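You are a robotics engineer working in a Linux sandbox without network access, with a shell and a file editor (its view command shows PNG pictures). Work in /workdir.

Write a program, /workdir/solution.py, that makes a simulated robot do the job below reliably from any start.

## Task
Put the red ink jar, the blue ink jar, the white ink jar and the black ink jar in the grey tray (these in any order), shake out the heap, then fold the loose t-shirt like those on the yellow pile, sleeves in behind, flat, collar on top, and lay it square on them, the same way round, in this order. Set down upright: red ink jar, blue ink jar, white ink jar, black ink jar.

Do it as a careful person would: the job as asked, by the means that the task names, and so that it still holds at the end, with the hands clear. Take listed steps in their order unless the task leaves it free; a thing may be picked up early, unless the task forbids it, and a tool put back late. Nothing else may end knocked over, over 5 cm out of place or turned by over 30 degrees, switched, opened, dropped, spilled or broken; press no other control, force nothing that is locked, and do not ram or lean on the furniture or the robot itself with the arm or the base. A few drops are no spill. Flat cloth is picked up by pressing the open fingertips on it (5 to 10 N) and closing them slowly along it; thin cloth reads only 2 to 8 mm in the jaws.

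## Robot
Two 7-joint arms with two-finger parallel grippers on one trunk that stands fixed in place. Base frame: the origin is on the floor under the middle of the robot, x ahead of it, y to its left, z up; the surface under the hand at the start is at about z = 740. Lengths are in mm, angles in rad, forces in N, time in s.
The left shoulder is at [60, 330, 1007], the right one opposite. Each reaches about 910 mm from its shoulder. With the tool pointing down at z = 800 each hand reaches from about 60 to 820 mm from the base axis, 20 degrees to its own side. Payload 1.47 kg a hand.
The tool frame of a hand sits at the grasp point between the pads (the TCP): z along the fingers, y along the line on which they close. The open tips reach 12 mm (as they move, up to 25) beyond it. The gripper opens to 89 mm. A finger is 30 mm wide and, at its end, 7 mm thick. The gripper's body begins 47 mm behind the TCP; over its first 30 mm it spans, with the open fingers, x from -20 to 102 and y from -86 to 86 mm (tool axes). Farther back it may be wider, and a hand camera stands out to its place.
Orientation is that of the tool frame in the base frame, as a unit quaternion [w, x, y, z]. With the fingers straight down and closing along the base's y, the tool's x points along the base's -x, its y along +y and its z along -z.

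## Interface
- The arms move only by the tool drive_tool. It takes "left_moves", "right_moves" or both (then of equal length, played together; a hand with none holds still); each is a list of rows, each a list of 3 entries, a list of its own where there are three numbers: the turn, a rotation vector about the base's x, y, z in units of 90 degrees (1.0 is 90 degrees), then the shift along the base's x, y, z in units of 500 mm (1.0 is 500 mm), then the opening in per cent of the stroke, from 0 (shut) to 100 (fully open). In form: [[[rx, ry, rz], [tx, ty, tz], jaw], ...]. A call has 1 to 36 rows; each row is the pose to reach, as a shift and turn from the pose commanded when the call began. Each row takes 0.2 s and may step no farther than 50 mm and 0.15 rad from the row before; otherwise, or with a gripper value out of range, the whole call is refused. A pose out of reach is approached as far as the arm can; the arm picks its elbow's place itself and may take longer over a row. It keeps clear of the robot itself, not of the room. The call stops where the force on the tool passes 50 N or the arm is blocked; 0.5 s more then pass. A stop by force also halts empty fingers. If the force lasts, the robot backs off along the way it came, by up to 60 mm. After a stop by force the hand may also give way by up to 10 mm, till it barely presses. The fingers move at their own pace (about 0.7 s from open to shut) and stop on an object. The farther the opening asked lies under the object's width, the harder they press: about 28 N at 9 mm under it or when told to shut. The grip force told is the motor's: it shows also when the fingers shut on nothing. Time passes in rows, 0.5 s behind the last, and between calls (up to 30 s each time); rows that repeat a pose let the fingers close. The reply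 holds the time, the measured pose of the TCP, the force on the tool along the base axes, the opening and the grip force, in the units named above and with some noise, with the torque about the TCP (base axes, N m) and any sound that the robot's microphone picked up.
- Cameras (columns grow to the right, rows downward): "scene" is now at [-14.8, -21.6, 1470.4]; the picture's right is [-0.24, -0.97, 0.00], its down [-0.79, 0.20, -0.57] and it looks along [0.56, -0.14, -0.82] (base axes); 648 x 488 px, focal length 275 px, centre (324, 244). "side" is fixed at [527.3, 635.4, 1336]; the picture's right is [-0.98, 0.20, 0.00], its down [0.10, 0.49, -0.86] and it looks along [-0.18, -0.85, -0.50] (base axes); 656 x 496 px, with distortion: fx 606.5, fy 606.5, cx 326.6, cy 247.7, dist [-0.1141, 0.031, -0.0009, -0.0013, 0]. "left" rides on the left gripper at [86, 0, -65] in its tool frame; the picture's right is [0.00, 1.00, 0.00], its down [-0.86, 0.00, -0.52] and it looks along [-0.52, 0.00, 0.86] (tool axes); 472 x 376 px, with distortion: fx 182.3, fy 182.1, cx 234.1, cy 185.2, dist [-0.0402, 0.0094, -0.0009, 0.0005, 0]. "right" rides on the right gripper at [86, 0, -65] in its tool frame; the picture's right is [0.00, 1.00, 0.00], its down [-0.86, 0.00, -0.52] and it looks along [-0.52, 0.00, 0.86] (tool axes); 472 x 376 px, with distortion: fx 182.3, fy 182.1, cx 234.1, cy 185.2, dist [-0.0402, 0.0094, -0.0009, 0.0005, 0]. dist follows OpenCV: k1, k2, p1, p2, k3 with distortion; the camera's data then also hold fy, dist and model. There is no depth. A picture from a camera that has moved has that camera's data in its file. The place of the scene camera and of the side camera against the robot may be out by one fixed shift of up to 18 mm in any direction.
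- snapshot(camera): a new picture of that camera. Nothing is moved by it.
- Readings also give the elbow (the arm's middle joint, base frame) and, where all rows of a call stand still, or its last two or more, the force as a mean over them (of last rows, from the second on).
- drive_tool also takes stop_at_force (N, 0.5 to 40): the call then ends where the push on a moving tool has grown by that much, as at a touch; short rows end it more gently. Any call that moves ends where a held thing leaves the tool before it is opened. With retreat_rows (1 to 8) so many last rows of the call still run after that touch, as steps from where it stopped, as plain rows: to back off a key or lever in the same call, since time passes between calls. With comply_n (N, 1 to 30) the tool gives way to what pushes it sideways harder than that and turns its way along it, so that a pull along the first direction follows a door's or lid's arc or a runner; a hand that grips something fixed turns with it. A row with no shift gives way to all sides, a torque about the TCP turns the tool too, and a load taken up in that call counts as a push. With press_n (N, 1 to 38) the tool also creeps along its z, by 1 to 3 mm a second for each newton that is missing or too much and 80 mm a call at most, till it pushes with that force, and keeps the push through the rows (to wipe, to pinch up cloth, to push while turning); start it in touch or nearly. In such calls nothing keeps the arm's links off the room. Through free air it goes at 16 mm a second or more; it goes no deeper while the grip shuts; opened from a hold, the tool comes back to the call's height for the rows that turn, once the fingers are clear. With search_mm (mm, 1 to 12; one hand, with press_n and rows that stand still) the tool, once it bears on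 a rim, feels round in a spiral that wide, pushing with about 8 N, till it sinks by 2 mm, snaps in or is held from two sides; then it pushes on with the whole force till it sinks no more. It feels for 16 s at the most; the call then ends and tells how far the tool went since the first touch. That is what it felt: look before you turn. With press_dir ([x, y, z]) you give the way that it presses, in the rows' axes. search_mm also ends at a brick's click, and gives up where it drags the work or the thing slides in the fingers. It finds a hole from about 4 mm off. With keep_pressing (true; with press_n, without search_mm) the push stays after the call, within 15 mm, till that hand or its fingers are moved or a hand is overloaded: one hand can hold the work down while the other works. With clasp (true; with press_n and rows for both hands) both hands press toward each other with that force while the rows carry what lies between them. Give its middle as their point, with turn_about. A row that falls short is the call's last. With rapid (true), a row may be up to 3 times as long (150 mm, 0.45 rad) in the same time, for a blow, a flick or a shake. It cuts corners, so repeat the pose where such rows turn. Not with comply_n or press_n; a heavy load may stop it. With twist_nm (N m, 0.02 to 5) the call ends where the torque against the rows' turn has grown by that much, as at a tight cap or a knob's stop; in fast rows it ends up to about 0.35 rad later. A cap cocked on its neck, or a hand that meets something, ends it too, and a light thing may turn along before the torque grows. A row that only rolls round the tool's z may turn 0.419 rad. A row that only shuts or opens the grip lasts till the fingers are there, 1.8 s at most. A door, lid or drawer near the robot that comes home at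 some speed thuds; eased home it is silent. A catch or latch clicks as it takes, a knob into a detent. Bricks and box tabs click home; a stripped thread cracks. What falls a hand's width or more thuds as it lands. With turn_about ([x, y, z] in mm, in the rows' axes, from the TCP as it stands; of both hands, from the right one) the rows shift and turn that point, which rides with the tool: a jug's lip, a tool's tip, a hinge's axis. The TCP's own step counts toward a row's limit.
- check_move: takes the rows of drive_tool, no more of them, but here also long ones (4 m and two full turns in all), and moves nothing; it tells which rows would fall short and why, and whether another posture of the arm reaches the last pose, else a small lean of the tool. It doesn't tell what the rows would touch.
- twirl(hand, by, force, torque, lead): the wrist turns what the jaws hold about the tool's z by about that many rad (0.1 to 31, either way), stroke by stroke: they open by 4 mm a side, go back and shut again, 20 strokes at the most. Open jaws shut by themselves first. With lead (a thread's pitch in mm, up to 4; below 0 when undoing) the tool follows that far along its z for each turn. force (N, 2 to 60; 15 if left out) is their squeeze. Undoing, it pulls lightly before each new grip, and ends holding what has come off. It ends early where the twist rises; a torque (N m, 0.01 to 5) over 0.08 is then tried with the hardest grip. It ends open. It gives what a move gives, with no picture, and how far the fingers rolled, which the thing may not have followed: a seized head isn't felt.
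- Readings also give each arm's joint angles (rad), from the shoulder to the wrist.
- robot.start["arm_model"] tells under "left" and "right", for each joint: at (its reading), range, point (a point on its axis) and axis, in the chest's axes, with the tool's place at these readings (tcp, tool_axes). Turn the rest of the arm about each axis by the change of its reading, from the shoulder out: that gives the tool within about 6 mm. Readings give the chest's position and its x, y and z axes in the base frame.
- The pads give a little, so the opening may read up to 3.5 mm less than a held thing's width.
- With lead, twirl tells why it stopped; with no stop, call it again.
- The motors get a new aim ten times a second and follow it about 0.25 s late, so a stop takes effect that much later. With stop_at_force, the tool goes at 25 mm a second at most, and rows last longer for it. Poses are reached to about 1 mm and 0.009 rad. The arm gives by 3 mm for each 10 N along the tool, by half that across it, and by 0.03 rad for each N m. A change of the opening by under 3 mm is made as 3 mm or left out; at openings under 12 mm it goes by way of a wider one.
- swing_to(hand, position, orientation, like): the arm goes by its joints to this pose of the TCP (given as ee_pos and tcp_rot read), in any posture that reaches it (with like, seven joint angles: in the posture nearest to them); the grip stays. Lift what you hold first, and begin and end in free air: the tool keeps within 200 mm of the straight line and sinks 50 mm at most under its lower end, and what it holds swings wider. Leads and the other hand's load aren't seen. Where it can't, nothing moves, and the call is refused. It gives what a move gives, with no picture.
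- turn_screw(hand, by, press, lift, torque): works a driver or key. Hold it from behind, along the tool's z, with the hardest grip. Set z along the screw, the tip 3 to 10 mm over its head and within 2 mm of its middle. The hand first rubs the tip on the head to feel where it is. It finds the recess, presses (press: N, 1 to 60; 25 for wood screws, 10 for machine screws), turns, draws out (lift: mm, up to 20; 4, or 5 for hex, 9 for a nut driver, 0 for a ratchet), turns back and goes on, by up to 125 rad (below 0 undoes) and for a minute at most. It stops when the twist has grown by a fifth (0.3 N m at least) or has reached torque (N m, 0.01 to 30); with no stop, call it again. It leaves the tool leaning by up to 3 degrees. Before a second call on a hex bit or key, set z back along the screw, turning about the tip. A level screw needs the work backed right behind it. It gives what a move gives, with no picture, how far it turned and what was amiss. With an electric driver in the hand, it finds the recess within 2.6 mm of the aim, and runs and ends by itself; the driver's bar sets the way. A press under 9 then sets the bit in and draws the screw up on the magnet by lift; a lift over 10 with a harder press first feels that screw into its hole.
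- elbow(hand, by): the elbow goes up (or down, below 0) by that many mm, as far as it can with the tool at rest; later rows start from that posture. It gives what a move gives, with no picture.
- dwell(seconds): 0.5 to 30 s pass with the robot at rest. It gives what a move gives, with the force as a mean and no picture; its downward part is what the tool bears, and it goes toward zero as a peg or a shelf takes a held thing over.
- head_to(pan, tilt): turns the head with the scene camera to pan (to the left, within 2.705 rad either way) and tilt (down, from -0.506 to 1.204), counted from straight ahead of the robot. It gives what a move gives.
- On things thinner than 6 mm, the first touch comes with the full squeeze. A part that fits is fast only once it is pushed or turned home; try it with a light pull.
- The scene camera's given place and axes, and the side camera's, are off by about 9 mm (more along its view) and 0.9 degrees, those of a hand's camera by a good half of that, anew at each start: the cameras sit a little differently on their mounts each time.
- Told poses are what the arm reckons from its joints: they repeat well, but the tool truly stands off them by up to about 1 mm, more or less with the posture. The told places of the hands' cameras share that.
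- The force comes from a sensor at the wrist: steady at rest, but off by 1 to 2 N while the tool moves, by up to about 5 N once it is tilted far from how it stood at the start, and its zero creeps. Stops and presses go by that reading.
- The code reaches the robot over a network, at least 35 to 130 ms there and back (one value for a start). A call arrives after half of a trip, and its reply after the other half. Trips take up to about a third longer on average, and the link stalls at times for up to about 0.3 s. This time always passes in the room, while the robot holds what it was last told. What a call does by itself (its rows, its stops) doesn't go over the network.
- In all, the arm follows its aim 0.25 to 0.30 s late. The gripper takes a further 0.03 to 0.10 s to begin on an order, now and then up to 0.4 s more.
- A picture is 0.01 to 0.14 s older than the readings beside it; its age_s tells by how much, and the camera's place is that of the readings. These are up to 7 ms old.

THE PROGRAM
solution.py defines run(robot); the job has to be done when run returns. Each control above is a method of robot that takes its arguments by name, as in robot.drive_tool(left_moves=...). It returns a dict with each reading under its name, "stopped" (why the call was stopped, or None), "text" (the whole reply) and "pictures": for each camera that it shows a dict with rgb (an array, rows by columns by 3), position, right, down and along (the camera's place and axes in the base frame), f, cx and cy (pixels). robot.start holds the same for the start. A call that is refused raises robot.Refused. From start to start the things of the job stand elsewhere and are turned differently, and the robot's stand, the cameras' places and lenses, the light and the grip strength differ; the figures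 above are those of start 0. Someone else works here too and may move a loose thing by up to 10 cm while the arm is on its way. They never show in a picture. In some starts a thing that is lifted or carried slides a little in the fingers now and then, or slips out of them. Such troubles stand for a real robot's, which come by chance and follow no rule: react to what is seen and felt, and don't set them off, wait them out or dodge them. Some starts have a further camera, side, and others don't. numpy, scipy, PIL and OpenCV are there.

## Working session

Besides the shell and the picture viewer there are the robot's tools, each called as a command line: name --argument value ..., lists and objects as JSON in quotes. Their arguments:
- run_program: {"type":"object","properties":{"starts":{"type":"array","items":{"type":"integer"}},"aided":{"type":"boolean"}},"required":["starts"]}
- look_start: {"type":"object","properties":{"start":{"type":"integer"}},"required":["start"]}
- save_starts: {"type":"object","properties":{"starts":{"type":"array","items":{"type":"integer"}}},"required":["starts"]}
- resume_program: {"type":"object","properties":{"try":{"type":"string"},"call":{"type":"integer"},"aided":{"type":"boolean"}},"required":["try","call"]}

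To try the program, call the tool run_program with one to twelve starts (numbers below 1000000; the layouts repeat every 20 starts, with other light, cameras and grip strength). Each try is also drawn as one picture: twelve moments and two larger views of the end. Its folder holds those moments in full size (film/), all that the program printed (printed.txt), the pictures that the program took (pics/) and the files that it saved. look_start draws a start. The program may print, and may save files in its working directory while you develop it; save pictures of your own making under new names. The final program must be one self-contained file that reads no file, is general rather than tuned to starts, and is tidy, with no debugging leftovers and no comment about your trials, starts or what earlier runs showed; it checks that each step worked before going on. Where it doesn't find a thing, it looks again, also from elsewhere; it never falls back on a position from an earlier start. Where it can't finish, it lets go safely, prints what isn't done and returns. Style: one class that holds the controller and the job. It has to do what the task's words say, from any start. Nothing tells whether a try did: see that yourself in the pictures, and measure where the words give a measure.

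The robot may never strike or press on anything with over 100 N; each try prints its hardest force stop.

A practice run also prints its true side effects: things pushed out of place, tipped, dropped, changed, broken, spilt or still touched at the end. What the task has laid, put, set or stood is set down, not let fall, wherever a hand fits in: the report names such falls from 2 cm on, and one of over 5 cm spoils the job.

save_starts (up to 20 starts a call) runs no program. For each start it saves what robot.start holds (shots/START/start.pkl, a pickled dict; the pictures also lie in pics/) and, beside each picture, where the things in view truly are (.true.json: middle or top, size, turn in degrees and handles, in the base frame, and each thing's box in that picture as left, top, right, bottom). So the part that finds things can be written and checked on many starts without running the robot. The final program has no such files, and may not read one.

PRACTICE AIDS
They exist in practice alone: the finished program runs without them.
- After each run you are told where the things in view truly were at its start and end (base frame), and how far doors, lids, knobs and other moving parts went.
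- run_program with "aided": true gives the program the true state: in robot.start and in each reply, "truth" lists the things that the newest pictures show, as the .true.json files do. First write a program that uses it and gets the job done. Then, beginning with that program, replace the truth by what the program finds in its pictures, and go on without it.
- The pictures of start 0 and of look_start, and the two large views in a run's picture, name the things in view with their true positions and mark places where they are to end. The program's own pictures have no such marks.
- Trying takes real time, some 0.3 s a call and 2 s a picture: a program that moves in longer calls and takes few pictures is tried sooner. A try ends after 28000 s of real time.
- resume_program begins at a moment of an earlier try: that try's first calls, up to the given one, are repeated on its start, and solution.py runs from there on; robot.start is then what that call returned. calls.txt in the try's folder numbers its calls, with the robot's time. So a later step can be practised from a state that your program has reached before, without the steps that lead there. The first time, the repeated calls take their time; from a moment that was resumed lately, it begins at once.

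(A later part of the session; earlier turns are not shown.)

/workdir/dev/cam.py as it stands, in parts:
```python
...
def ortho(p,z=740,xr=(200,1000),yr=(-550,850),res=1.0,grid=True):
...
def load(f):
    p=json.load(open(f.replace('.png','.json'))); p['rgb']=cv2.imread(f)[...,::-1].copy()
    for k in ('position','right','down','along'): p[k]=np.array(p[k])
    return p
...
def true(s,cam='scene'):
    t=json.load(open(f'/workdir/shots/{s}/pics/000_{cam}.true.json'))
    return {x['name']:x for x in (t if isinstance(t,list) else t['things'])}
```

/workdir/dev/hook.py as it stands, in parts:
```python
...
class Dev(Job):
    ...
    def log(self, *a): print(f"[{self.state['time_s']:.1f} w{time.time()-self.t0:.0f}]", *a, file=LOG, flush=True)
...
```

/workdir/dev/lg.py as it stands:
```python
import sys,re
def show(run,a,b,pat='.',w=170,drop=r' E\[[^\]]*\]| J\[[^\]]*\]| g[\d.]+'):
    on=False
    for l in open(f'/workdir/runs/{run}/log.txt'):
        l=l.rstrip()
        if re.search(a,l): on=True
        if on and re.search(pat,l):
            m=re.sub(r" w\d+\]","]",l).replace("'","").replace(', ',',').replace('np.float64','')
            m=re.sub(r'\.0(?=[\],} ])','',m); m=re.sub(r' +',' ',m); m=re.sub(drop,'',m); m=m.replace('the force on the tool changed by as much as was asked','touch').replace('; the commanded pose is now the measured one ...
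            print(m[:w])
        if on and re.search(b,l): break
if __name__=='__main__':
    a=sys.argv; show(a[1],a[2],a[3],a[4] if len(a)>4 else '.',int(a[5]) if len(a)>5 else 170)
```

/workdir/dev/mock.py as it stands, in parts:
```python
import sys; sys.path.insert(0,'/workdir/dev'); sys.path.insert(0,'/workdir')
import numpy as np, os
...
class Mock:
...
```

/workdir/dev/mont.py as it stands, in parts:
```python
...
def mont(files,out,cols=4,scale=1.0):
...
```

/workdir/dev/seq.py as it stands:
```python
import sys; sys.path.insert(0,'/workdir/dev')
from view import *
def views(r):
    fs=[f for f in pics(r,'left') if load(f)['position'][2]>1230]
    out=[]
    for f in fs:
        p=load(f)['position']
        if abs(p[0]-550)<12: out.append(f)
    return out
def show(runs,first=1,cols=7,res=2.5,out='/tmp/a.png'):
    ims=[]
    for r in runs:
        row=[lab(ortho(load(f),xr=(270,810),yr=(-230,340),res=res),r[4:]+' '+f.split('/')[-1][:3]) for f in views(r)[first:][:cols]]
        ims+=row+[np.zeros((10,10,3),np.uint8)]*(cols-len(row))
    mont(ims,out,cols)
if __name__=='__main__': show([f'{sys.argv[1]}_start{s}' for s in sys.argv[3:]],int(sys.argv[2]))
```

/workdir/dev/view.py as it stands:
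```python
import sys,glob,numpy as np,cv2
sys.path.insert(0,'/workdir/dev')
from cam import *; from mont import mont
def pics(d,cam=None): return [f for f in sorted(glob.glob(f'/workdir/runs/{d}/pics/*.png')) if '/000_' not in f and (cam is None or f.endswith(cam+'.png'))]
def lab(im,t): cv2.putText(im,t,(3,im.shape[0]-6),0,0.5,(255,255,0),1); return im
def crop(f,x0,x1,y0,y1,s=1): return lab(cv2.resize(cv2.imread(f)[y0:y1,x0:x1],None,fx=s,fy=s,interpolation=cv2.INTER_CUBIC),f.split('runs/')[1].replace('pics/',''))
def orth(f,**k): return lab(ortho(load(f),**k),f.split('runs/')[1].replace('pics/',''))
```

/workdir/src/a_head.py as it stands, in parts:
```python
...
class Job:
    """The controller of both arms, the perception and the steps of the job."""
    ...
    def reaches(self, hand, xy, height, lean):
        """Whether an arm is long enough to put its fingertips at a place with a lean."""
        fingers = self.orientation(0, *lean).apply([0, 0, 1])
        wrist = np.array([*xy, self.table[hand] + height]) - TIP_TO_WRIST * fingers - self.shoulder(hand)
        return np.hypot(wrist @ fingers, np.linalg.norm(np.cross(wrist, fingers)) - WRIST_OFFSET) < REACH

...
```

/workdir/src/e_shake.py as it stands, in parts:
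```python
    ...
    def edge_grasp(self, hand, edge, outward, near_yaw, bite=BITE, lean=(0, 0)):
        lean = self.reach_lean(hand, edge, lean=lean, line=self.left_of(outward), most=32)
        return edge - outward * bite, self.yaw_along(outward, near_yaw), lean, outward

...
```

View /tmp/a.png

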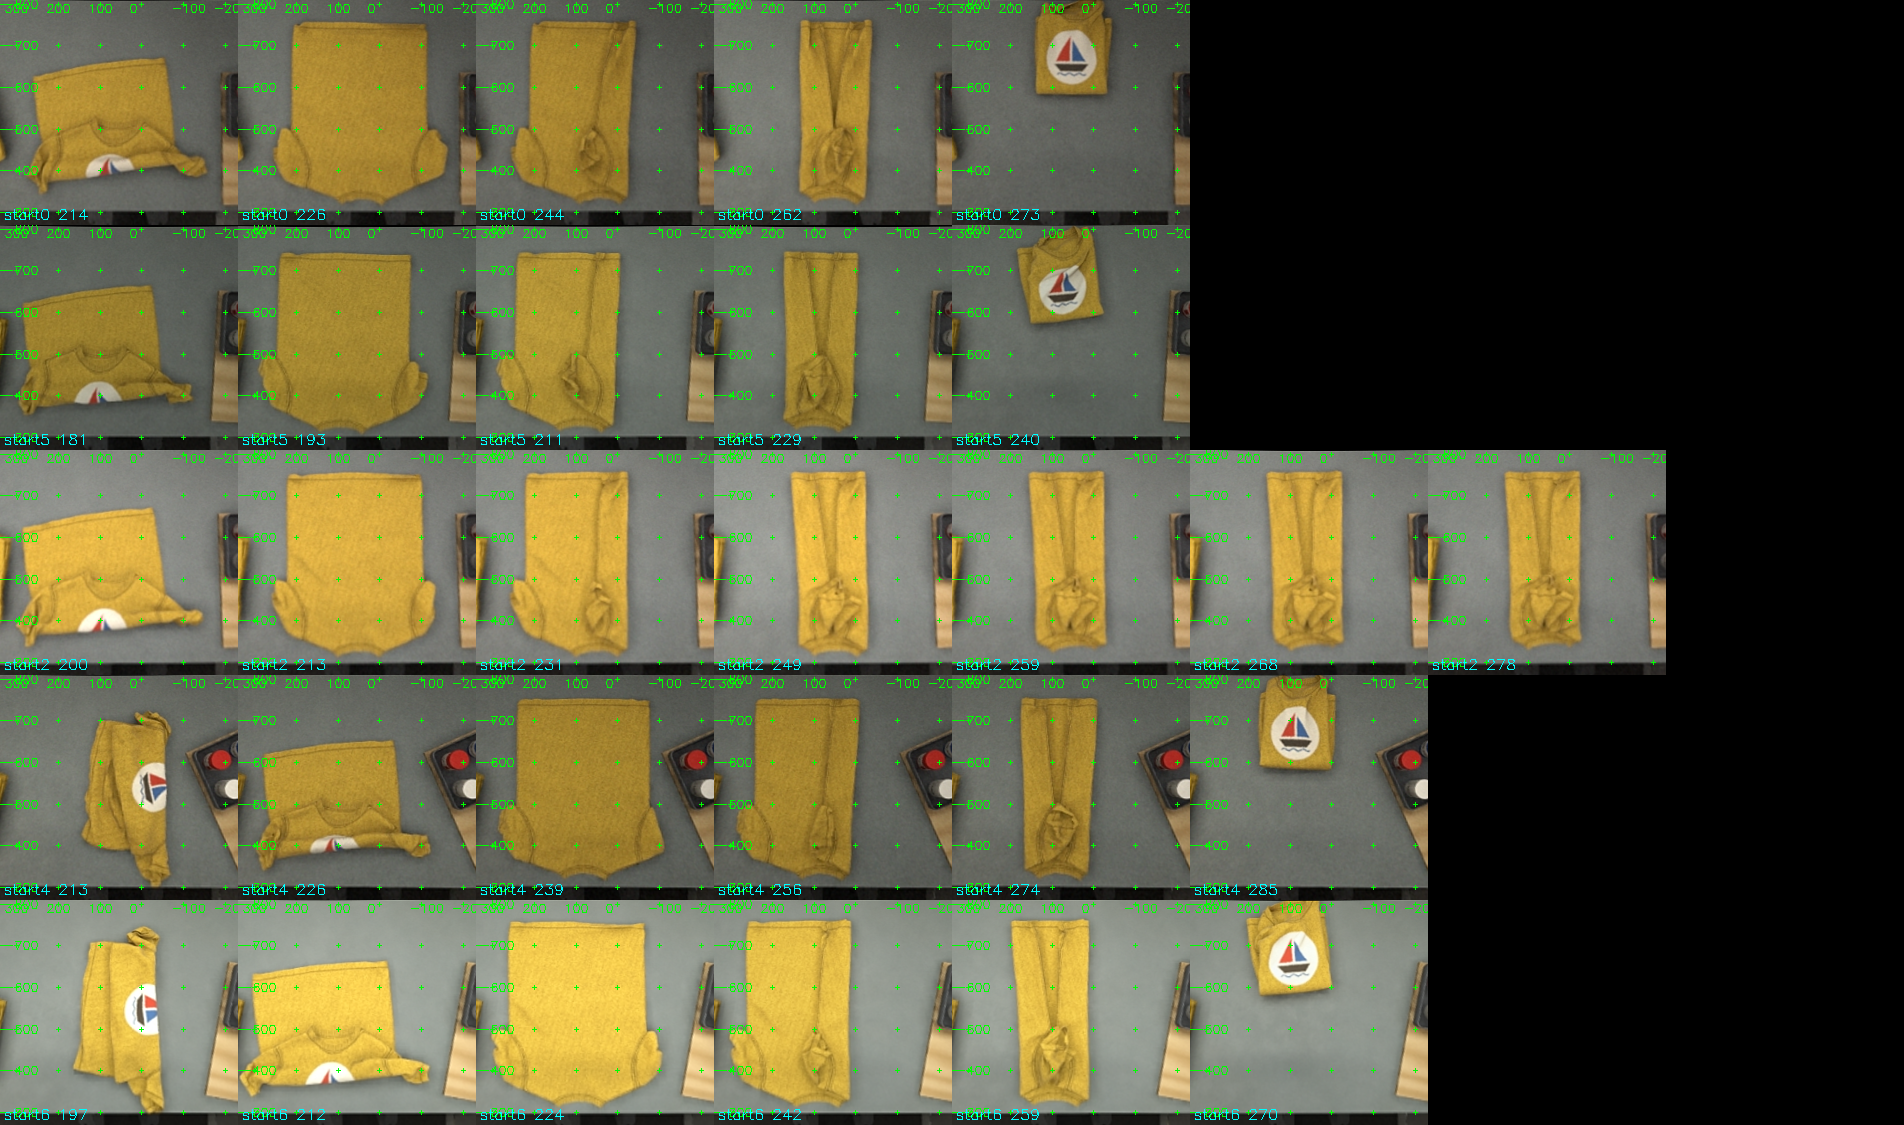

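```bash
cd /workdir; python - <<'E'
import sys; sys.path.insert(0,'dev')
from view import *
ims=[]
for s in (0,4,5,6,8,16):
    f=pics(f'012_start{s}','right')[-1]
    ims.append(crop(f,110,360,90,240,2.4))
for s in (0,4,5):
    f=pics(f'012_start{s}','left')[-1]
    ims.append(lab(ortho(load(f),z=800,xr=(370,660),yr=(250,600),res=0.7),str(s)))
mont(ims,'/tmp/a.png',3)
E
```

```text
(no output)
```

View /tmp/a.png

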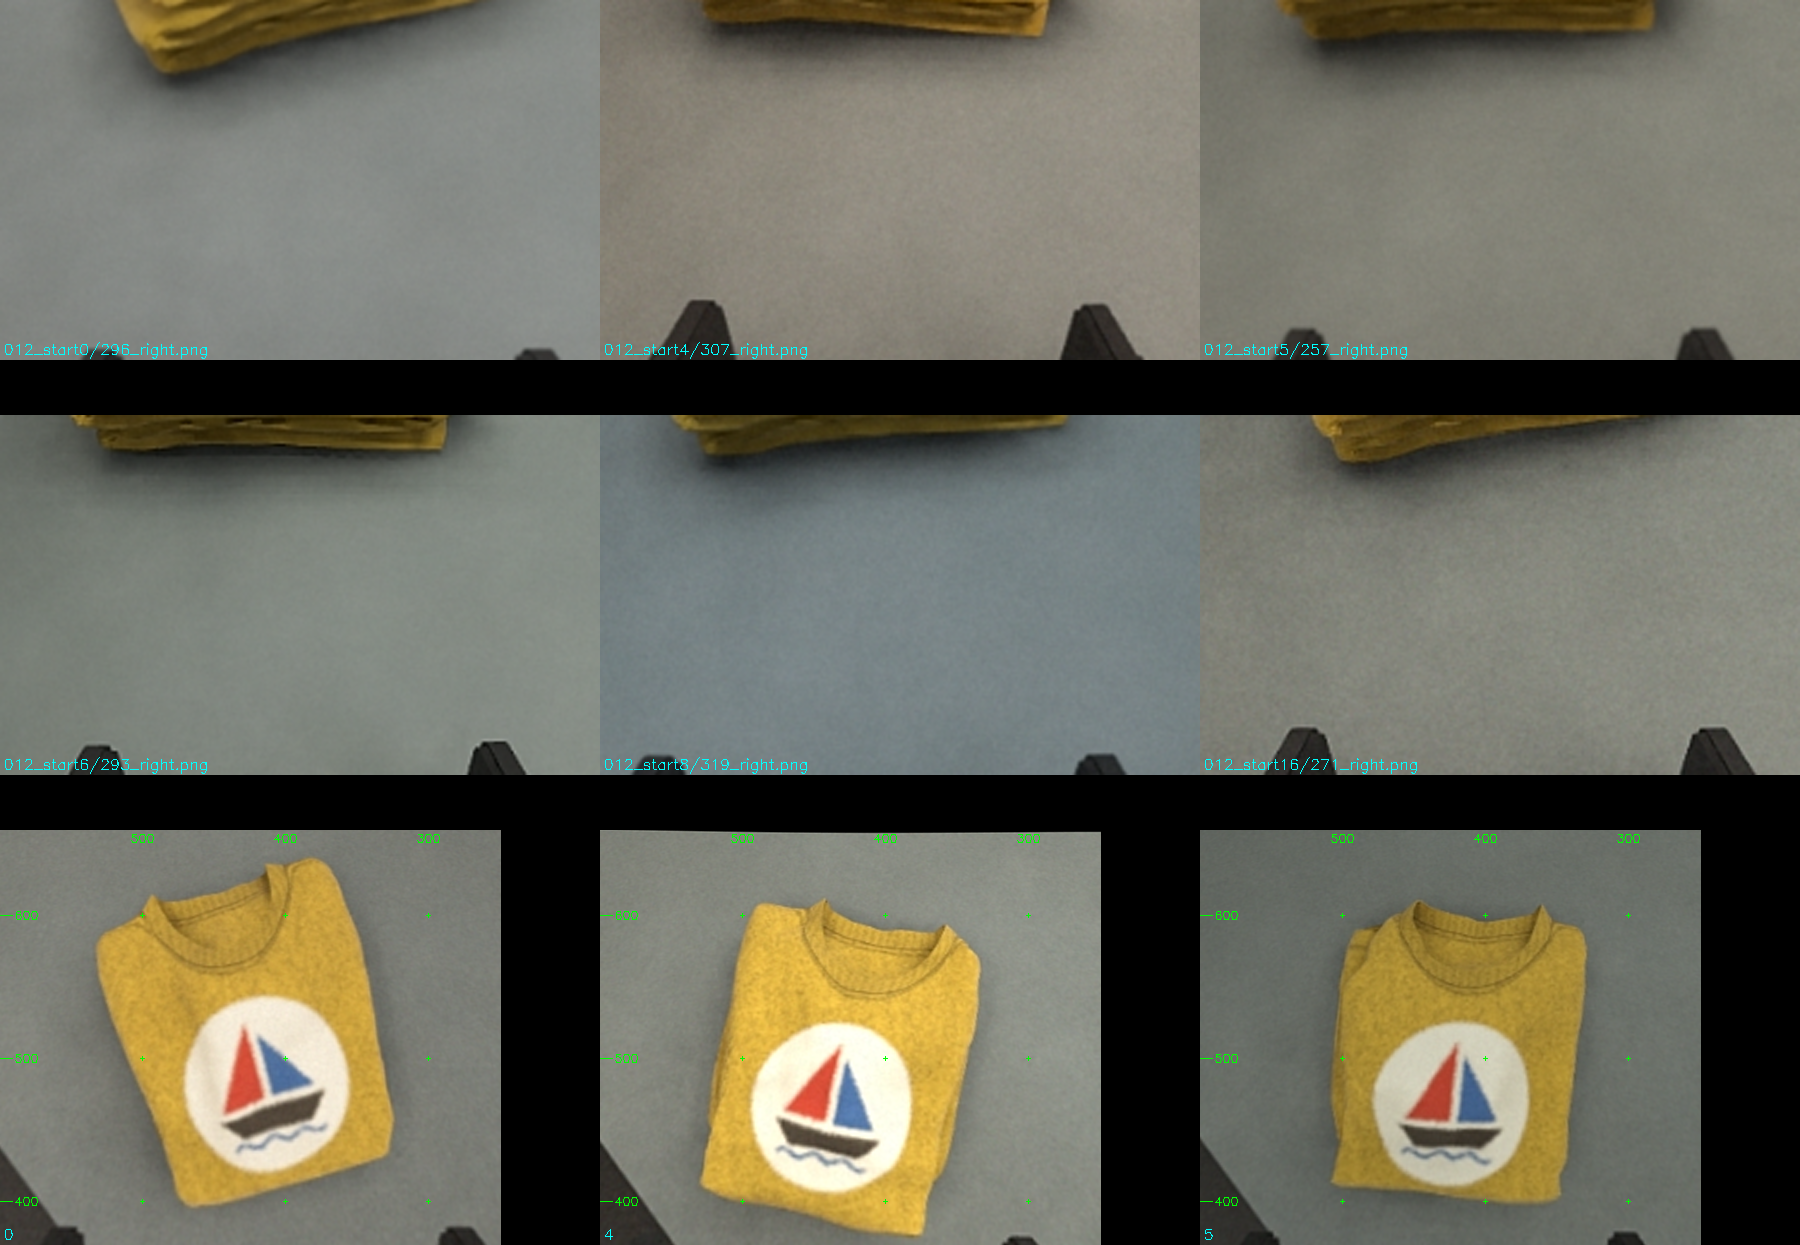

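```bash
cd /workdir; python - <<'E'
import sys; sys.path.insert(0,'dev')
from view import *
ims=[]
for s in (0,4,5,6,8,16):
    f=pics(f'012_start{s}','right')[-1]
    ims.append(crop(f,120,320,30,130,3))
mont(ims,'/tmp/a.png',3)
E
```

```text
(no output)
```

View /tmp/a.png

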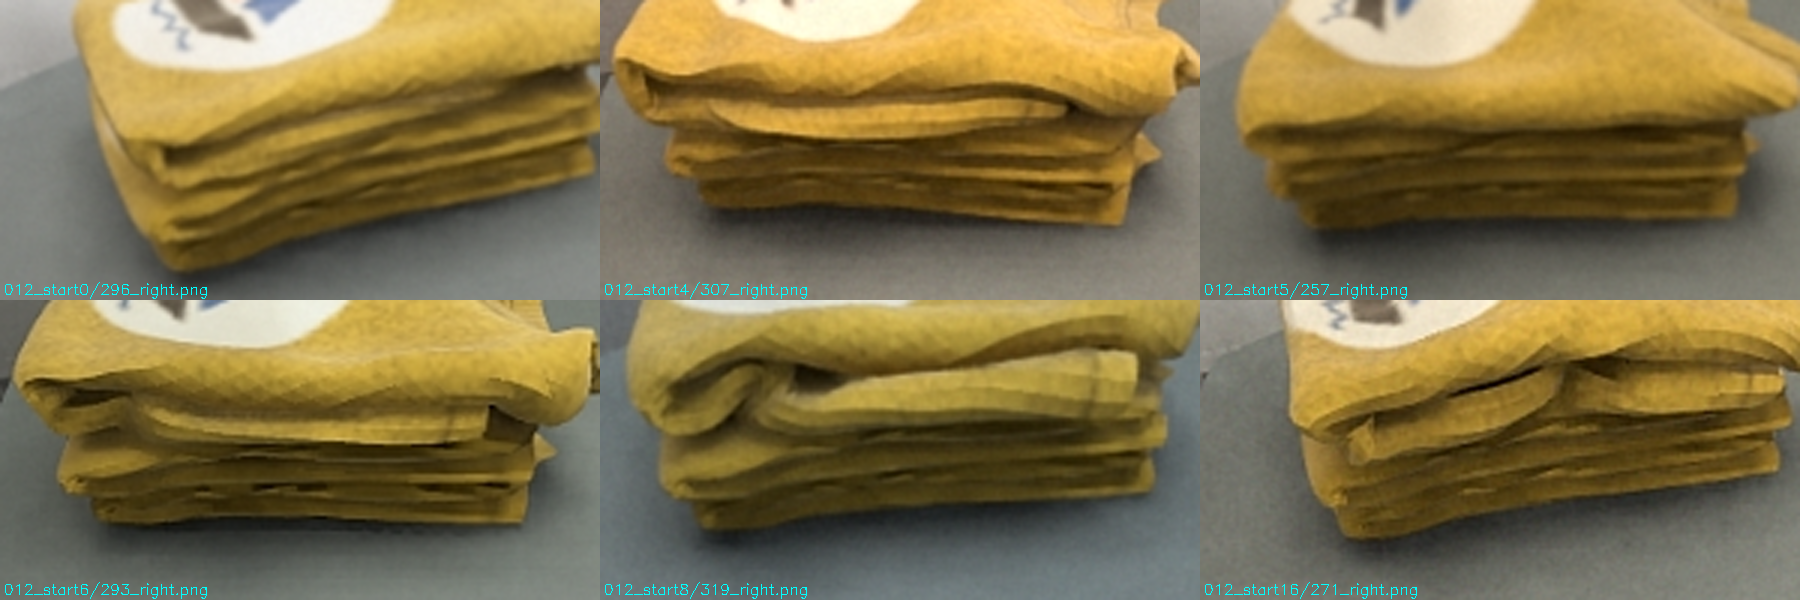

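```bash
cd /workdir; python - <<'E'
import json,glob,numpy as np
np.set_printoptions(suppress=True,linewidth=200)
for k in range(20):
    T={}
    for f in sorted(glob.glob(f'shots/{k}/pics/*.true.json')):
        for t in json.load(open(f))['things']:
            T.setdefault(t['name'],t)
    if k==0:
        for n,t in T.items(): print(n,{a:b for a,b in t.items() if a not in('box','name')})
    def rect(t):
        a=np.radians(t['yaw']); R=np.array([[np.cos(a),np.sin(a)],[-np.sin(a),np.cos(a)]]); s=np.array(t['size'][:2])/2
        return np.array(t['centre'][:2])+np.array([[1,1],[1,-1],[-1,-1],[-1,1]])*s@R
    def edge(P,x0,x1,f):
        Q=np.concatenate([np.linspace(P[i],P[(i+1)%4],100) for i in range(4)]); Q=Q[(Q[:,0]>x0)&(Q[:,0]<x1)]
        return f(Q[:,1]) if len(Q) else np.nan
    pile=T['folded yellow t-shirt']; P=rect(pile)
    b=[t for n,t in T.items() if 'board' in n]
    B=rect(b[0]) if b else None; Y=rect(T['grey tray'])
    print(k,'pile',np.round([edge(P,380,450,min),edge(P,380,500,min),edge(P,300,800,min)]),'board',B is not None and np.round([B[:,0].min(),B[:,0].max(),edge(B,380,450,max),B[:,1].max()]),'tray',np.round([edge(Y,380,450,max),edge(Y,380,500,max),Y[:,1].max()]), 'jar',round(max(T[c+' ink jar']['centre'][1] for c in('red','blue','white','black'))))
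E
```

```text
red ink jar {'centre': [425.0, -236.0, 774.0], 'size': [42.0, 42.0, 51.0], 'yaw': -179.0, 'tilt': 0, 'foot_top_z': [749.0, 800.0]}
jar tray {'top': [556.0, -273.0, 753.0], 'size': [144.0, 144.0], 'yaw': -89.0}
blue ink jar {'centre': [427.0, -316.0, 774.0], 'size': [42.0, 42.0, 51.0], 'yaw': -139.0, 'tilt': 0, 'foot_top_z': [749.0, 800.0]}
white ink jar {'centre': [353.0, -237.0, 774.0], 'size': [42.0, 42.0, 51.0], 'yaw': -99.0, 'tilt': 0, 'foot_top_z': [749.0, 800.0]}
black ink jar {'centre': [355.0, -317.0, 774.0], 'size': [42.0, 42.0, 51.0], 'yaw': -59.0, 'tilt': 0, 'foot_top_z': [749.0, 800.0]}
yellow t-shirt {'centre': [539.0, 93.0, 772.0], 'corners': [[438.0, 144.0, 744.0], [587.0, -24.0, 748.0], [638.0, 49.0, 742.0], [468.0, 193.0, 744.0]], 'top_z': 851.0, 'own_corners': [[460.0, 89.0, 741.0], [532.0, 97.0, 741.0], [588.0, -5.0, 741.0], [484.0, 170.0, 741.0]], 'lies_open': 0.21, 'neck': [623.0, 71.0, 745.0]}
jar board {'centre': [476.0, -275.0, 744.0], 'size': [160.0, 320.0, 9.0], 'yaw': -89.0, 'tilt': 0, 'foot_top_z': [740.0, 749.0]}
grey tray {'centre': [556.0, -273.0, 761.0], 'size': [150.0, 150.0, 25.0], 'yaw': -89.0, 'tilt': 0, 'foot_top_z': [749.0, 774.0]}Traceback (most recent call last):
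  File "<stdin>", line 16, in <module>
KeyError: 'folded yellow t-shirt'
```

```bash
cd /workdir; python - <<'E'
import json,glob,numpy as np
np.set_printoptions(suppress=True,linewidth=200)
for k in range(20):
    T={}
    for f in sorted(glob.glob(f'shots/{k}/pics/*.true.json')):
        d=json.load(open(f))
        for t in d['things']+d.get('others',[]):
            T.setdefault(t['name'],t)
    if k==0: print(d.keys(),list(T))
    if k==1: print(list(T))
E
grep -h "\] pile " runs/012_start0/log.txt | cut -c1-700
```

```text
dict_keys(['time_s', 'things']) ['red ink jar', 'jar tray', 'blue ink jar', 'white ink jar', 'black ink jar', 'yellow t-shirt', 'jar board', 'grey tray']
['red ink jar', 'jar tray', 'blue ink jar', 'white ink jar', 'black ink jar', 'yellow t-shirt', 'jar board', 'grey tray']
[224.1 w362] pile True [-2.54  1.77 -5.96  0.59 -0.32  0.17] {'area': 35280.0, 'centre': [507.9, 425.3], 'ahead': [0.961, 0.276], 'width': 176.6, 'length': 210.6, 'top': 779.9} {'centre': [518.0, 437.0, 750.0], 'size': [189.0, 229.0, 21.0], 'yaw': -77.0, 'tilt': 0, 'foot_top_z': [738.0, 762.0]}
```

```bash
cd /workdir; python - <<'E'
import json,glob,numpy as np,re,ast
np.set_printoptions(suppress=True,linewidth=200)
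for k in range(20):
    T={}
    for f in sorted(glob.glob(f'shots/{k}/pics/*.true.json')):
        for t in json.load(open(f))['things']: T.setdefault(t['name'],t)
    def rect(c,s,yaw):
        a=np.radians(yaw); R=np.array([[np.cos(a),np.sin(a)],[-np.sin(a),np.cos(a)]]); s=np.array(s[:2])/2
        return np.array(c[:2])+np.array([[1,1],[1,-1],[-1,-1],[-1,1]])*s@R
    def edge(P,x0,x1,f):
        Q=np.concatenate([np.linspace(P[i],P[(i+1)%4],100) for i in range(4)]); Q=Q[(Q[:,0]>x0)&(Q[:,0]<x1)]
        return f(Q[:,1]) if len(Q) else np.nan
    P=None; lane=None
    for f in sorted(glob.glob(f'runs/01[0-2]_start{k}/log.txt')):
        t=open(f).read(); m=re.findall(r"\] pile .*?(\{'area.*?\})",t)
        if m: p=ast.literal_eval(m[-1]); P=rect(p['centre'],[p['length'],p['width']],np.degrees(np.arctan2(*p['ahead'][::-1]))); lane=re.findall(r'lane (\S+)',t)
    b=T['jar board']; B=rect(b['centre'],b['size'],b['yaw']); y=T['grey tray']; Y=rect(y['centre'],y['size'],y['yaw'])
    print(k,'pile',P is not None and np.round([P[:,0].min(),edge(P,380,450,min),edge(P,380,500,min),edge(P,300,800,min)]),'board',b['yaw'],np.round([B[:,0].min(),edge(B,380,450,max),B[:,1].max()]),'tray',np.round([edge(Y,380,500,max),Y[:,1].max()]),'lane',lane and round(float(lane[0])))
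E
```

```text
0 pile [382. 311. 311. 311.] board -89.0 [ 315. -195. -192.] tray [-199. -197.] lane 51
1 pile [380. 325. 289. 289.] board -95.0 [ 318. -178. -173.] tray [-193. -193.] lane 60
2 pile [402. 317. 315. 311.] board -88.0 [ 334. -192. -184.] tray [-196. -190.] lane 61
3 pile [361. 313. 313. 313.] board -96.0 [ 321. -167. -163.] tray [-197. -185.] lane 77
4 pile [375. 355. 346. 332.] board -66.0 [ 333. -181. -102.] tray [-163. -108.] lane 87
5 pile [392. 338. 335. 327.] board -93.0 [ 329. -175. -173.] tray [-227. -187.] lane 80
6 pile [370. 337. 331. 320.] board -100.0 [ 314. -158. -150.] tray [-204. -184.] lane 96
7 pile [363. 317. 317. 317.] board -88.0 [ 326. -206. -199.] tray [-210. -205.] lane 51
8 pile [399. 341. 341. 341.] board -84.0 [ 324. -205. -185.] tray [-204. -190.] lane 65
9 pile [333. 284. 284. 282.] board -84.0 [ 282. -246. -230.] tray [-245. -235.] lane 9
10 pile [395. 316. 316. 316.] board -79.0 [ 331. -202. -164.] tray [-197. -169.] lane 53
11 pile [383. 354. 350. 341.] board -86.0 [ 330. -186. -172.] tray [-188. -178.] lane 89
12 pile [401. 345. 345. 345.] board -84.0 [ 330. -184. -163.] tray [-184. -169.] lane 73
13 pile [383. 326. 320. 308.] board -92.0 [ 320. -180. -178.] tray [-190. -190.] lane 76
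14 pile [373. 305. 305. 305.] board -88.0 [ 335. -212. -204.] tray [  nan -209.] lane 41
15 pile False board -85.0 [ 325. -188. -170.] tray [-188. -176.] lane None
16 pile [380. 307. 307. 307.] board -87.0 [ 338. -155. -144.] tray [  nan -149.] lane 79
17 pile False board -90.0 [ 337. -194. -194.] tray [  nan -198.] lane None
18 pile [385. 326. 318. 301.] board -91.0 [ 317. -205. -204.] tray [-213. -213.] lane 58
19 pile [380. 327. 322. 313.] board -84.0 [ 336. -166. -145.] tray [-166. -151.] lane 87
```

```bash
cd /workdir; grep -H "  run " runs/012_start*/log.txt; python dev/lg.py 012_start8 'fold_in_half' 'laid' . 260; cat > /tmp/r.py <<'E'
import sys; sys.path.insert(0,'/workdir/dev')
from mock import *
J=solution.Job(Mock(0))
for lane in (10,30,40,45,50,60):
    for x in (732,742):
        e=np.array([x,lane-160.]); g=J.edge_grasp('left',e,np.array([0,-1.]),180,lean=np.array([22.,0]))
        print(lane,x,g[2],J.reaches('left',e,0,g[2]),J.reaches('left',e+[0,-0],70,g[2]))
E
python /tmp/r.py
```

```text
runs/012_start0/log.txt:[362.9 w1517]   run 174 194
runs/012_start1/log.txt:[360.9 w1539]   run 144 184
runs/012_start13/log.txt:[397.3 w1806]   run 166 181
runs/012_start16/log.txt:[358.6 w1523]   run 166 181
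runs/012_start4/log.txt:[368.8 w1803]   run 176 191
runs/012_start5/log.txt:[318.2 w1491]   run 169 184
runs/012_start6/log.txt:[374.7 w1721]   run 175 190
runs/012_start8/log.txt:[407.2 w1801]   run 174 189
[376.7] pinch<fold_in_half ok | L [334,128,778,270,0,0] F[0.6,0.2,0.3] o43.6 | R [320,-1,778,90,0,0] F[-0.6,0.4,0.6] o43.6
[379] pinch<fold_in_half ok | L [358,126,768,269,0,0] F[1.6,0.3,5.7] o4.4 | R [343,1,769,90,0,0] F[-1.5,-0.5,7.9] o2
[384.4] fold_in_half<fold ok | L [758,125,778,270,25,0] F[0.8,0.2,2.3] o4 | R [768,-3,778,90,30,0] F[-0.6,0.6,1.5] o1.6
[386.6] let_go<fold_in_half ok | L [785,125,848,270,25,0] F[1.3,0.1,0.2] o34.8 | R [795,-4,848,89,30,0] F[-0.4,0.5,0.7] o34.8
[392.5] swing ok r [470,-250,1000,180,0,0] 1.3 3.1 [57,-334,1305] [0.3,-0.2,-0.1,2.2,-0,1.2,0.2]
[395.6] swing ok l [478,65,1189,180,11,0] 0.6 3.1 [102,300,1300] [0.5,-0,0.1,1.4,-0.1,1.5,0.6]
[398.9] swing ok l [408,65,1189,180,11,0] 0.7 1.1 [46,325,1304] [0.5,-0.2,0.2,1.7,-0.1,1.5,0.7]
[401.7] swing ok l [548,5,1189,180,11,0] 0.7 1.8 [184,227,1257] [0.8,0.4,-0.2,0.9,-0,1.7,0.6]
[402.7] half {area: 35106.8,centre: [688.9,63],ahead: [1,-0.03],width: 174.5,length: 217} {centre: [673,66,756],corners: [[580,-19,754],[763,-31,751],[793,134,758],[582,146,752]],top_z: 785,own_corners: [[759,96,751],[758,33,749],[627,58,745],[629,93,753]],lie
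[402.7] misfit 3 175 217
[405.4] pinch<take_edge ok | L [585,134,780,268,0,0] F[1.3,0,0.5] o49.7 | R [582,-2,782,88,0,0] F[-0.6,0.2,0.6] o50.4
[407.2] pinch<take_edge ok | L [612,131,773,268,0,0] F[-0.1,0.2,6.2] o7.2 | R [608,0,774,88,0,0] F[-1.9,0.6,6.7] o7.2
[407.2] run 174 189
[411.8] lay_on_pile<run ok | L [589,503,1020,272,15,0] F[1.4,-2.4,0.3] o7.2 | R [585,357,1020,92,41,34] F[-0.5,2.5,-0.4] o6.4
[414.7] lay_on_pile<run ok | L [416,498,813,272,21,1] F[4.2,-1.8,8.2] o6.8 | R [418,360,816,92,25,9] F[-0.4,0.3,4.4] o6.4
[416.1] let_go<lay_on_pile ok | L [383,496,879,272,20,1] F[1.5,0.5,-0.3] o30 | R [387,357,883,92,24,9] F[-0.5,-0.1,-0.2] o29.6
[422.3] swing ok r [470,-250,1000,180,0,0] 0.8 4.5 [55,-328,1305] [0.1,-0.2,0.1,2.2,0,1.2,0.2]
[424.9] swing ok l [462,433,988,180,12,0] 0.5 2.6 [18,300,1300] [-0.4,-0.3,0.2,2.4,0.1,0.9,-0.4]
[426.4] misfit 6 183 217
[426.4] laid True {area: 37679.6,centre: [510.5,430.7],ahead: [1,0.02],width: 183.2,length: 217} 0.38758359240555745 {centre: [501,432,797],corners: [[401,503,798],[413,349,797],[605,355,789],[602,525,796]],top_z: 821,own_corners: [[585,462,790],[581,385,789],
10 732 [39.  0.] True True
10 742 [44.  0.] True True
30 732 [33.  0.] True True
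30 742 [37.  0.] True True
40 732 [31.  0.] True True
40 742 [34.  0.] True True
45 732 [29.  0.] True True
45 742 [33.  0.] True True
50 732 [28.  0.] True True
50 742 [31.  0.] True True
60 732 [26.  0.] True True
60 742 [29.  0.] True True
```

```bash
cd /workdir; grep -n "SHORT" runs/012_start9/log.txt | tail -4 | cut -c1-520; echo; grep -n "SHORT" runs/012_start10/log.txt | grep -v -E "touch<|carry_jar|take_jar" | cut -c1-420 | head -8; echo; grep -E "hem |facing" runs/012_start10/log.txt | cut -c1-130
```

```text
132:[258.0 w927]     stretch_by_ends<spread_by_ends SHORT | L [518, 201, 1040, 180, 0, 0] F[0.6, -2.5, -0.7] o6.4 g12.5 E[107, 318, 1301] J[0.5, -0.0, -0.2, 1.8, 0.0, 1.3, 0.3] want [520, 279, 1045, 180, 0, 0] | R [520, -183, 1043, 180, 0, 0] F[0.0, 2.8, 0.1] o4.4 g27.9 E[113, -314, 1299] J[0.2, 0.0, 0.2, 1.8, 0.0, 1.3, 0.3] want [520, -261, 1044, 180, 0, 0] stopped in row 7 (right hand): the force on the tool changed by as much as was asked; the commanded pose now l 
154:[306.2 w1267]     pinch<fold_side SHORT | L [727, -148, 802, 181, 46, 1] F[0.2, -0.1, -0.2] o35.6 g0.0 E[280, 138, 1065] J[0.7, 1.2, -0.0, 0.9, -0.9, 0.6, 1.4] want [727, -148, 780, 181, 46, 1]  time_s: 306.2 left_ee_pos: [726.7, -148.0, 802.4] left_tcp_rot: [-0.005, 0.921, 0.007, 0.39] left_ft_force: [0.2, -0.1, -0.2] left_ft_torque: [0.01, 0.01, 0.02] left_opening: 35.6 left_grip_force: 0.0
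166:[326.3 w1393]     pinch<fold_side SHORT | L [728, -148, 800, 180, 44, 0] F[0.2, -0.1, -0.3] o35.6 g0.0 E[283, 141, 1062] J[0.7, 1.2, -0.0, 0.9, -0.8, 0.6, 1.3] want [728, -148, 780, 180, 44, 0]  time_s: 326.3 left_ee_pos: [727.8, -148.0, 800.1] left_tcp_rot: [-0.001, 0.928, 0.0, 0.373] left_ft_force: [0.2, -0.1, -0.3] left_ft_torque: [0.0, -0.02, 0.03] left_opening: 35.6 left_grip_force: 0.0 
178:[348.3 w1519]     pinch<fold_side SHORT | L [725, -148, 804, 180, 44, 0] F[-0.1, 0.2, -1.6] o36.0 g0.1 E[294, 156, 1065] J[0.6, 1.2, 0.2, 0.9, -1.1, 0.7, 1.4] want [726, -148, 780, 180, 44, 0]  time_s: 348.3 left_ee_pos: [725.0, -147.6, 804.3] left_tcp_rot: [0.0, 0.928, 0.001, 0.372] left_ft_force: [-0.1, 0.2, -1.6] left_ft_torque: [-0.03, -0.1, 0.0] left_opening: 36.0 left_grip_force: 0.1 l

16:[44.2 w58]     swing SHORT r [358, -171, 936, 180, 22, 0] 22.8 2.7 [-49, -389, 1278] [0.5, -0.6, 0.0, 2.7, -0.3, 0.7, 0.8] stopped (right hand): the arm was blocked (forearm on something outside); the commanded pose is now the measured one
128:[248.5 w648]     stretch_by_ends<spread_by_ends SHORT | L [520, 259, 1044, 180, 0, 0] F[-0.4, -0.2, -0.2] o0.0 g18.3 E[98, 324, 1302] J[0.2, -0.0, -0.0, 1.9, 0.0, 1.3, 0.2] want [520, 323, 1045, 180, 0, 0] | R [520, -152, 1045, 180, 0, 0] F[0.1, 0.2, -0.6] o2.9 g7.9 E[122, -306, 1297] J[0.4, 0.0, -0.0, 1.8, 0.0, 1.3, 0.4] want [520, -217, 1045, 180, 0, 0] stopped in row 21 (right hand): the force on the tool chan
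139:[275.0 w938]     stretch_by_ends<spread_by_ends SHORT | L [520, 225, 1044, 180, 0, 0] F[-0.4, -2.1, -0.3] o4.3 g19.4 E[104, 320, 1301] J[0.2, -0.0, 0.0, 1.8, -0.0, 1.3, 0.2] want [520, 323, 1045, 180, 0, 0] | R [520, -118, 1044, 180, 0, 0] F[-0.1, 2.0, -0.2] o5.2 g21.7 E[133, -299, 1294] J[0.3, 0.1, 0.1, 1.7, -0.0, 1.3, 0.4] want [520, -217, 1045, 180, 0, 0] stopped in row 15 (right hand): the force on the tool c
149:[295.7 w1112]     stretch_by_ends<spread_by_ends SHORT | L [520, 238, 1045, 180, 0, 0] F[-0.7, -3.3, -0.3] o3.2 g26.2 E[102, 323, 1302] J[0.4, -0.0, -0.2, 1.9, 0.0, 1.3, 0.2] want [520, 323, 1045, 180, 0, 0] | R [520, -131, 1045, 180, 0, 0] F[0.4, 2.9, -0.4] o3.6 g26.1 E[129, -302, 1295] J[0.3, 0.1, 0.1, 1.7, -0.0, 1.3, 0.4] want [520, -217, 1045, 180, 0, 0] stopped in row 8 (left hand): the force on the tool cha
159:[320.3 w1310]     stretch_by_ends<spread_by_ends SHORT | L [520, 241, 1043, 180, 0, 0] F[-0.4, -2.7, -0.1] o4.9 g3.6 E[101, 320, 1302] J[-0.0, -0.0, 0.2, 1.9, 0.0, 1.3, 0.2] want [520, 323, 1045, 180, 0, 0] | R [521, -136, 1045, 180, 0, 0] F[0.3, 2.4, -0.3] o3.2 g26.3 E[130, -309, 1296] J[-0.0, 0.1, 0.4, 1.7, -0.0, 1.3, 0.4] want [520, -217, 1045, 180, 0, 0] stopped in row 8 (right hand): the force on the tool ch
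166:[335.7 w1389]     pinch<take_edge SHORT | L [709, -96, 899, 89, -1, -32] F[-1.4, -1.0, -0.2] o44.8 g0.0 E[327, 204, 1043] J[0.4, 1.3, 0.3, 0.4, 0.2, 1.3, -1.2] want [712, -98, 784, 88, -1, -32] | R [372, -98, 894, 88, 0, 0] F[0.2, 0.1, 0.1] o44.8 g0.0 E[44, -303, 1303] J[0.1, -0.2, 0.6, 2.4, 0.1, 0.9, 2.1] want [372, -97, 781, 88, 0, 0]  time_s: 335.7 left_ee_pos: [708.6, -95.7, 899.2] left_tcp_rot: [-0.197, -0.6
171:[348.9 w1405]     pinch<take_edge SHORT | L [709, -95, 902, 89, -1, -32] F[-1.9, -1.0, -0.3] o44.8 g0.0 E[327, 207, 1051] J[0.4, 1.3, 0.3, 0.4, 0.2, 1.3, -1.2] want [712, -98, 784, 88, -1, -32] | R [372, -98, 894, 88, 0, 0] F[0.4, 0.1, -0.1] o45.2 g0.0 E[45, -304, 1303] J[0.1, -0.2, 0.5, 2.4, 0.1, 0.9, 2.1] want [372, -97, 781, 88, 0, 0]  time_s: 348.9 left_ee_pos: [708.6, -95.1, 902.1] left_tcp_rot: [-0.197, -0.
179:[369.0 w1511]     stretch_by_ends<spread_by_ends SHORT | L [520, 224, 1044, 180, 0, 0] F[-0.3, -2.4, -0.4] o3.2 g26.3 E[104, 320, 1301] J[0.3, -0.0, -0.1, 1.8, 0.0, 1.3, 0.2] want [520, 323, 1045, 180, 0, 0] | R [520, -119, 1045, 180, 0, 0] F[0.0, 2.2, -0.5] o4.0 g25.4 E[135, -304, 1294] J[0.1, 0.1, 0.3, 1.7, -0.0, 1.3, 0.5] want [520, -217, 1045, 180, 0, 0] stopped in row 7 (left hand): the force on the tool cha

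[238.0 w378]   hem None {'area': 27031.5, 'centre': [540.3, 90.1]} {'centre': [539.0, 93.0, 772.0], 'corners': [[438.0, 144.0, 744
[265.3 w797]   hem None {'area': 26892.0, 'centre': [565.0, 39.7]} {'centre': [556.0, 48.0, 765.0], 'corners': [[467.0, 72.0, 755.
[275.0 w940]   facing 0.0 167
[287.6 w1035]   hem [[350.0, 227.0], [346.0, -121.0]] {'area': 69777.0, 'centre': [446.0, 67.0]} {'centre': [427.0, 61.0, 753.0], 
[295.7 w1114]   facing -133672.5 179
[310.2 w1210]   hem None {'area': 48636.0, 'centre': [489.5, -8.3]} {'centre': [474.0, -11.0, 754.0], 'corners': [[311.0, 59.0, 74
[320.3 w1312]   facing 0.0 183
[333.1 w1386]   hem [[692.0, 229.0], [382.0, 235.0]] {'area': 122119.9, 'centre': [533.0, 43.5]} {'centre': [520.0, 27.0, 745.0], 
[346.1 w1401]   hem [[692.0, 229.0], [382.0, 235.0]] {'area': 122157.0, 'centre': [533.1, 43.5]} {'centre': [520.0, 27.0, 745.0], 
[358.6 w1416]   hem [[692.0, 229.0], [382.0, 235.0]] {'area': 122171.6, 'centre': [533.1, 43.7]} {'centre': [520.0, 27.0, 745.0], 
[369.0 w1513]   facing 1.0 167
[383.0 w1589]   hem [[360.0, 214.0], [360.0, -130.0]] {'area': 78103.1, 'centre': [485.5, 36.2]} {'centre': [469.0, 25.0, 749.0], 
[390.4 w1673]   facing -109233.0 136
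[406.5 w1758]   hem None {'area': 47750.6, 'centre': [535.6, -13.7]} {'centre': [531.0, -25.0, 754.0], 'corners': [[370.0, 65.0, 7
[414.7 w1836]   facing 1.0 155
[428.1 w1894]   hem None {'area': 78460.9, 'centre': [493.9, 43.3]} {'centre': [466.0, 40.0, 749.0], 'corners': [[383.0, 218.0, 75
[435.9 w1964]   facing 1.0 156
```

```bash
cd /workdir; python - <<'E'
import sys; sys.path.insert(0,'dev')
from seq import *
r='012_start10'
ims=[lab(ortho(load(f),xr=(250,830),yr=(-250,360),res=2.0),f.split('/')[-1][:3]) for f in views(r)]
mont(ims,'/tmp/a.png',6)
E
```

```text
(no output)
```

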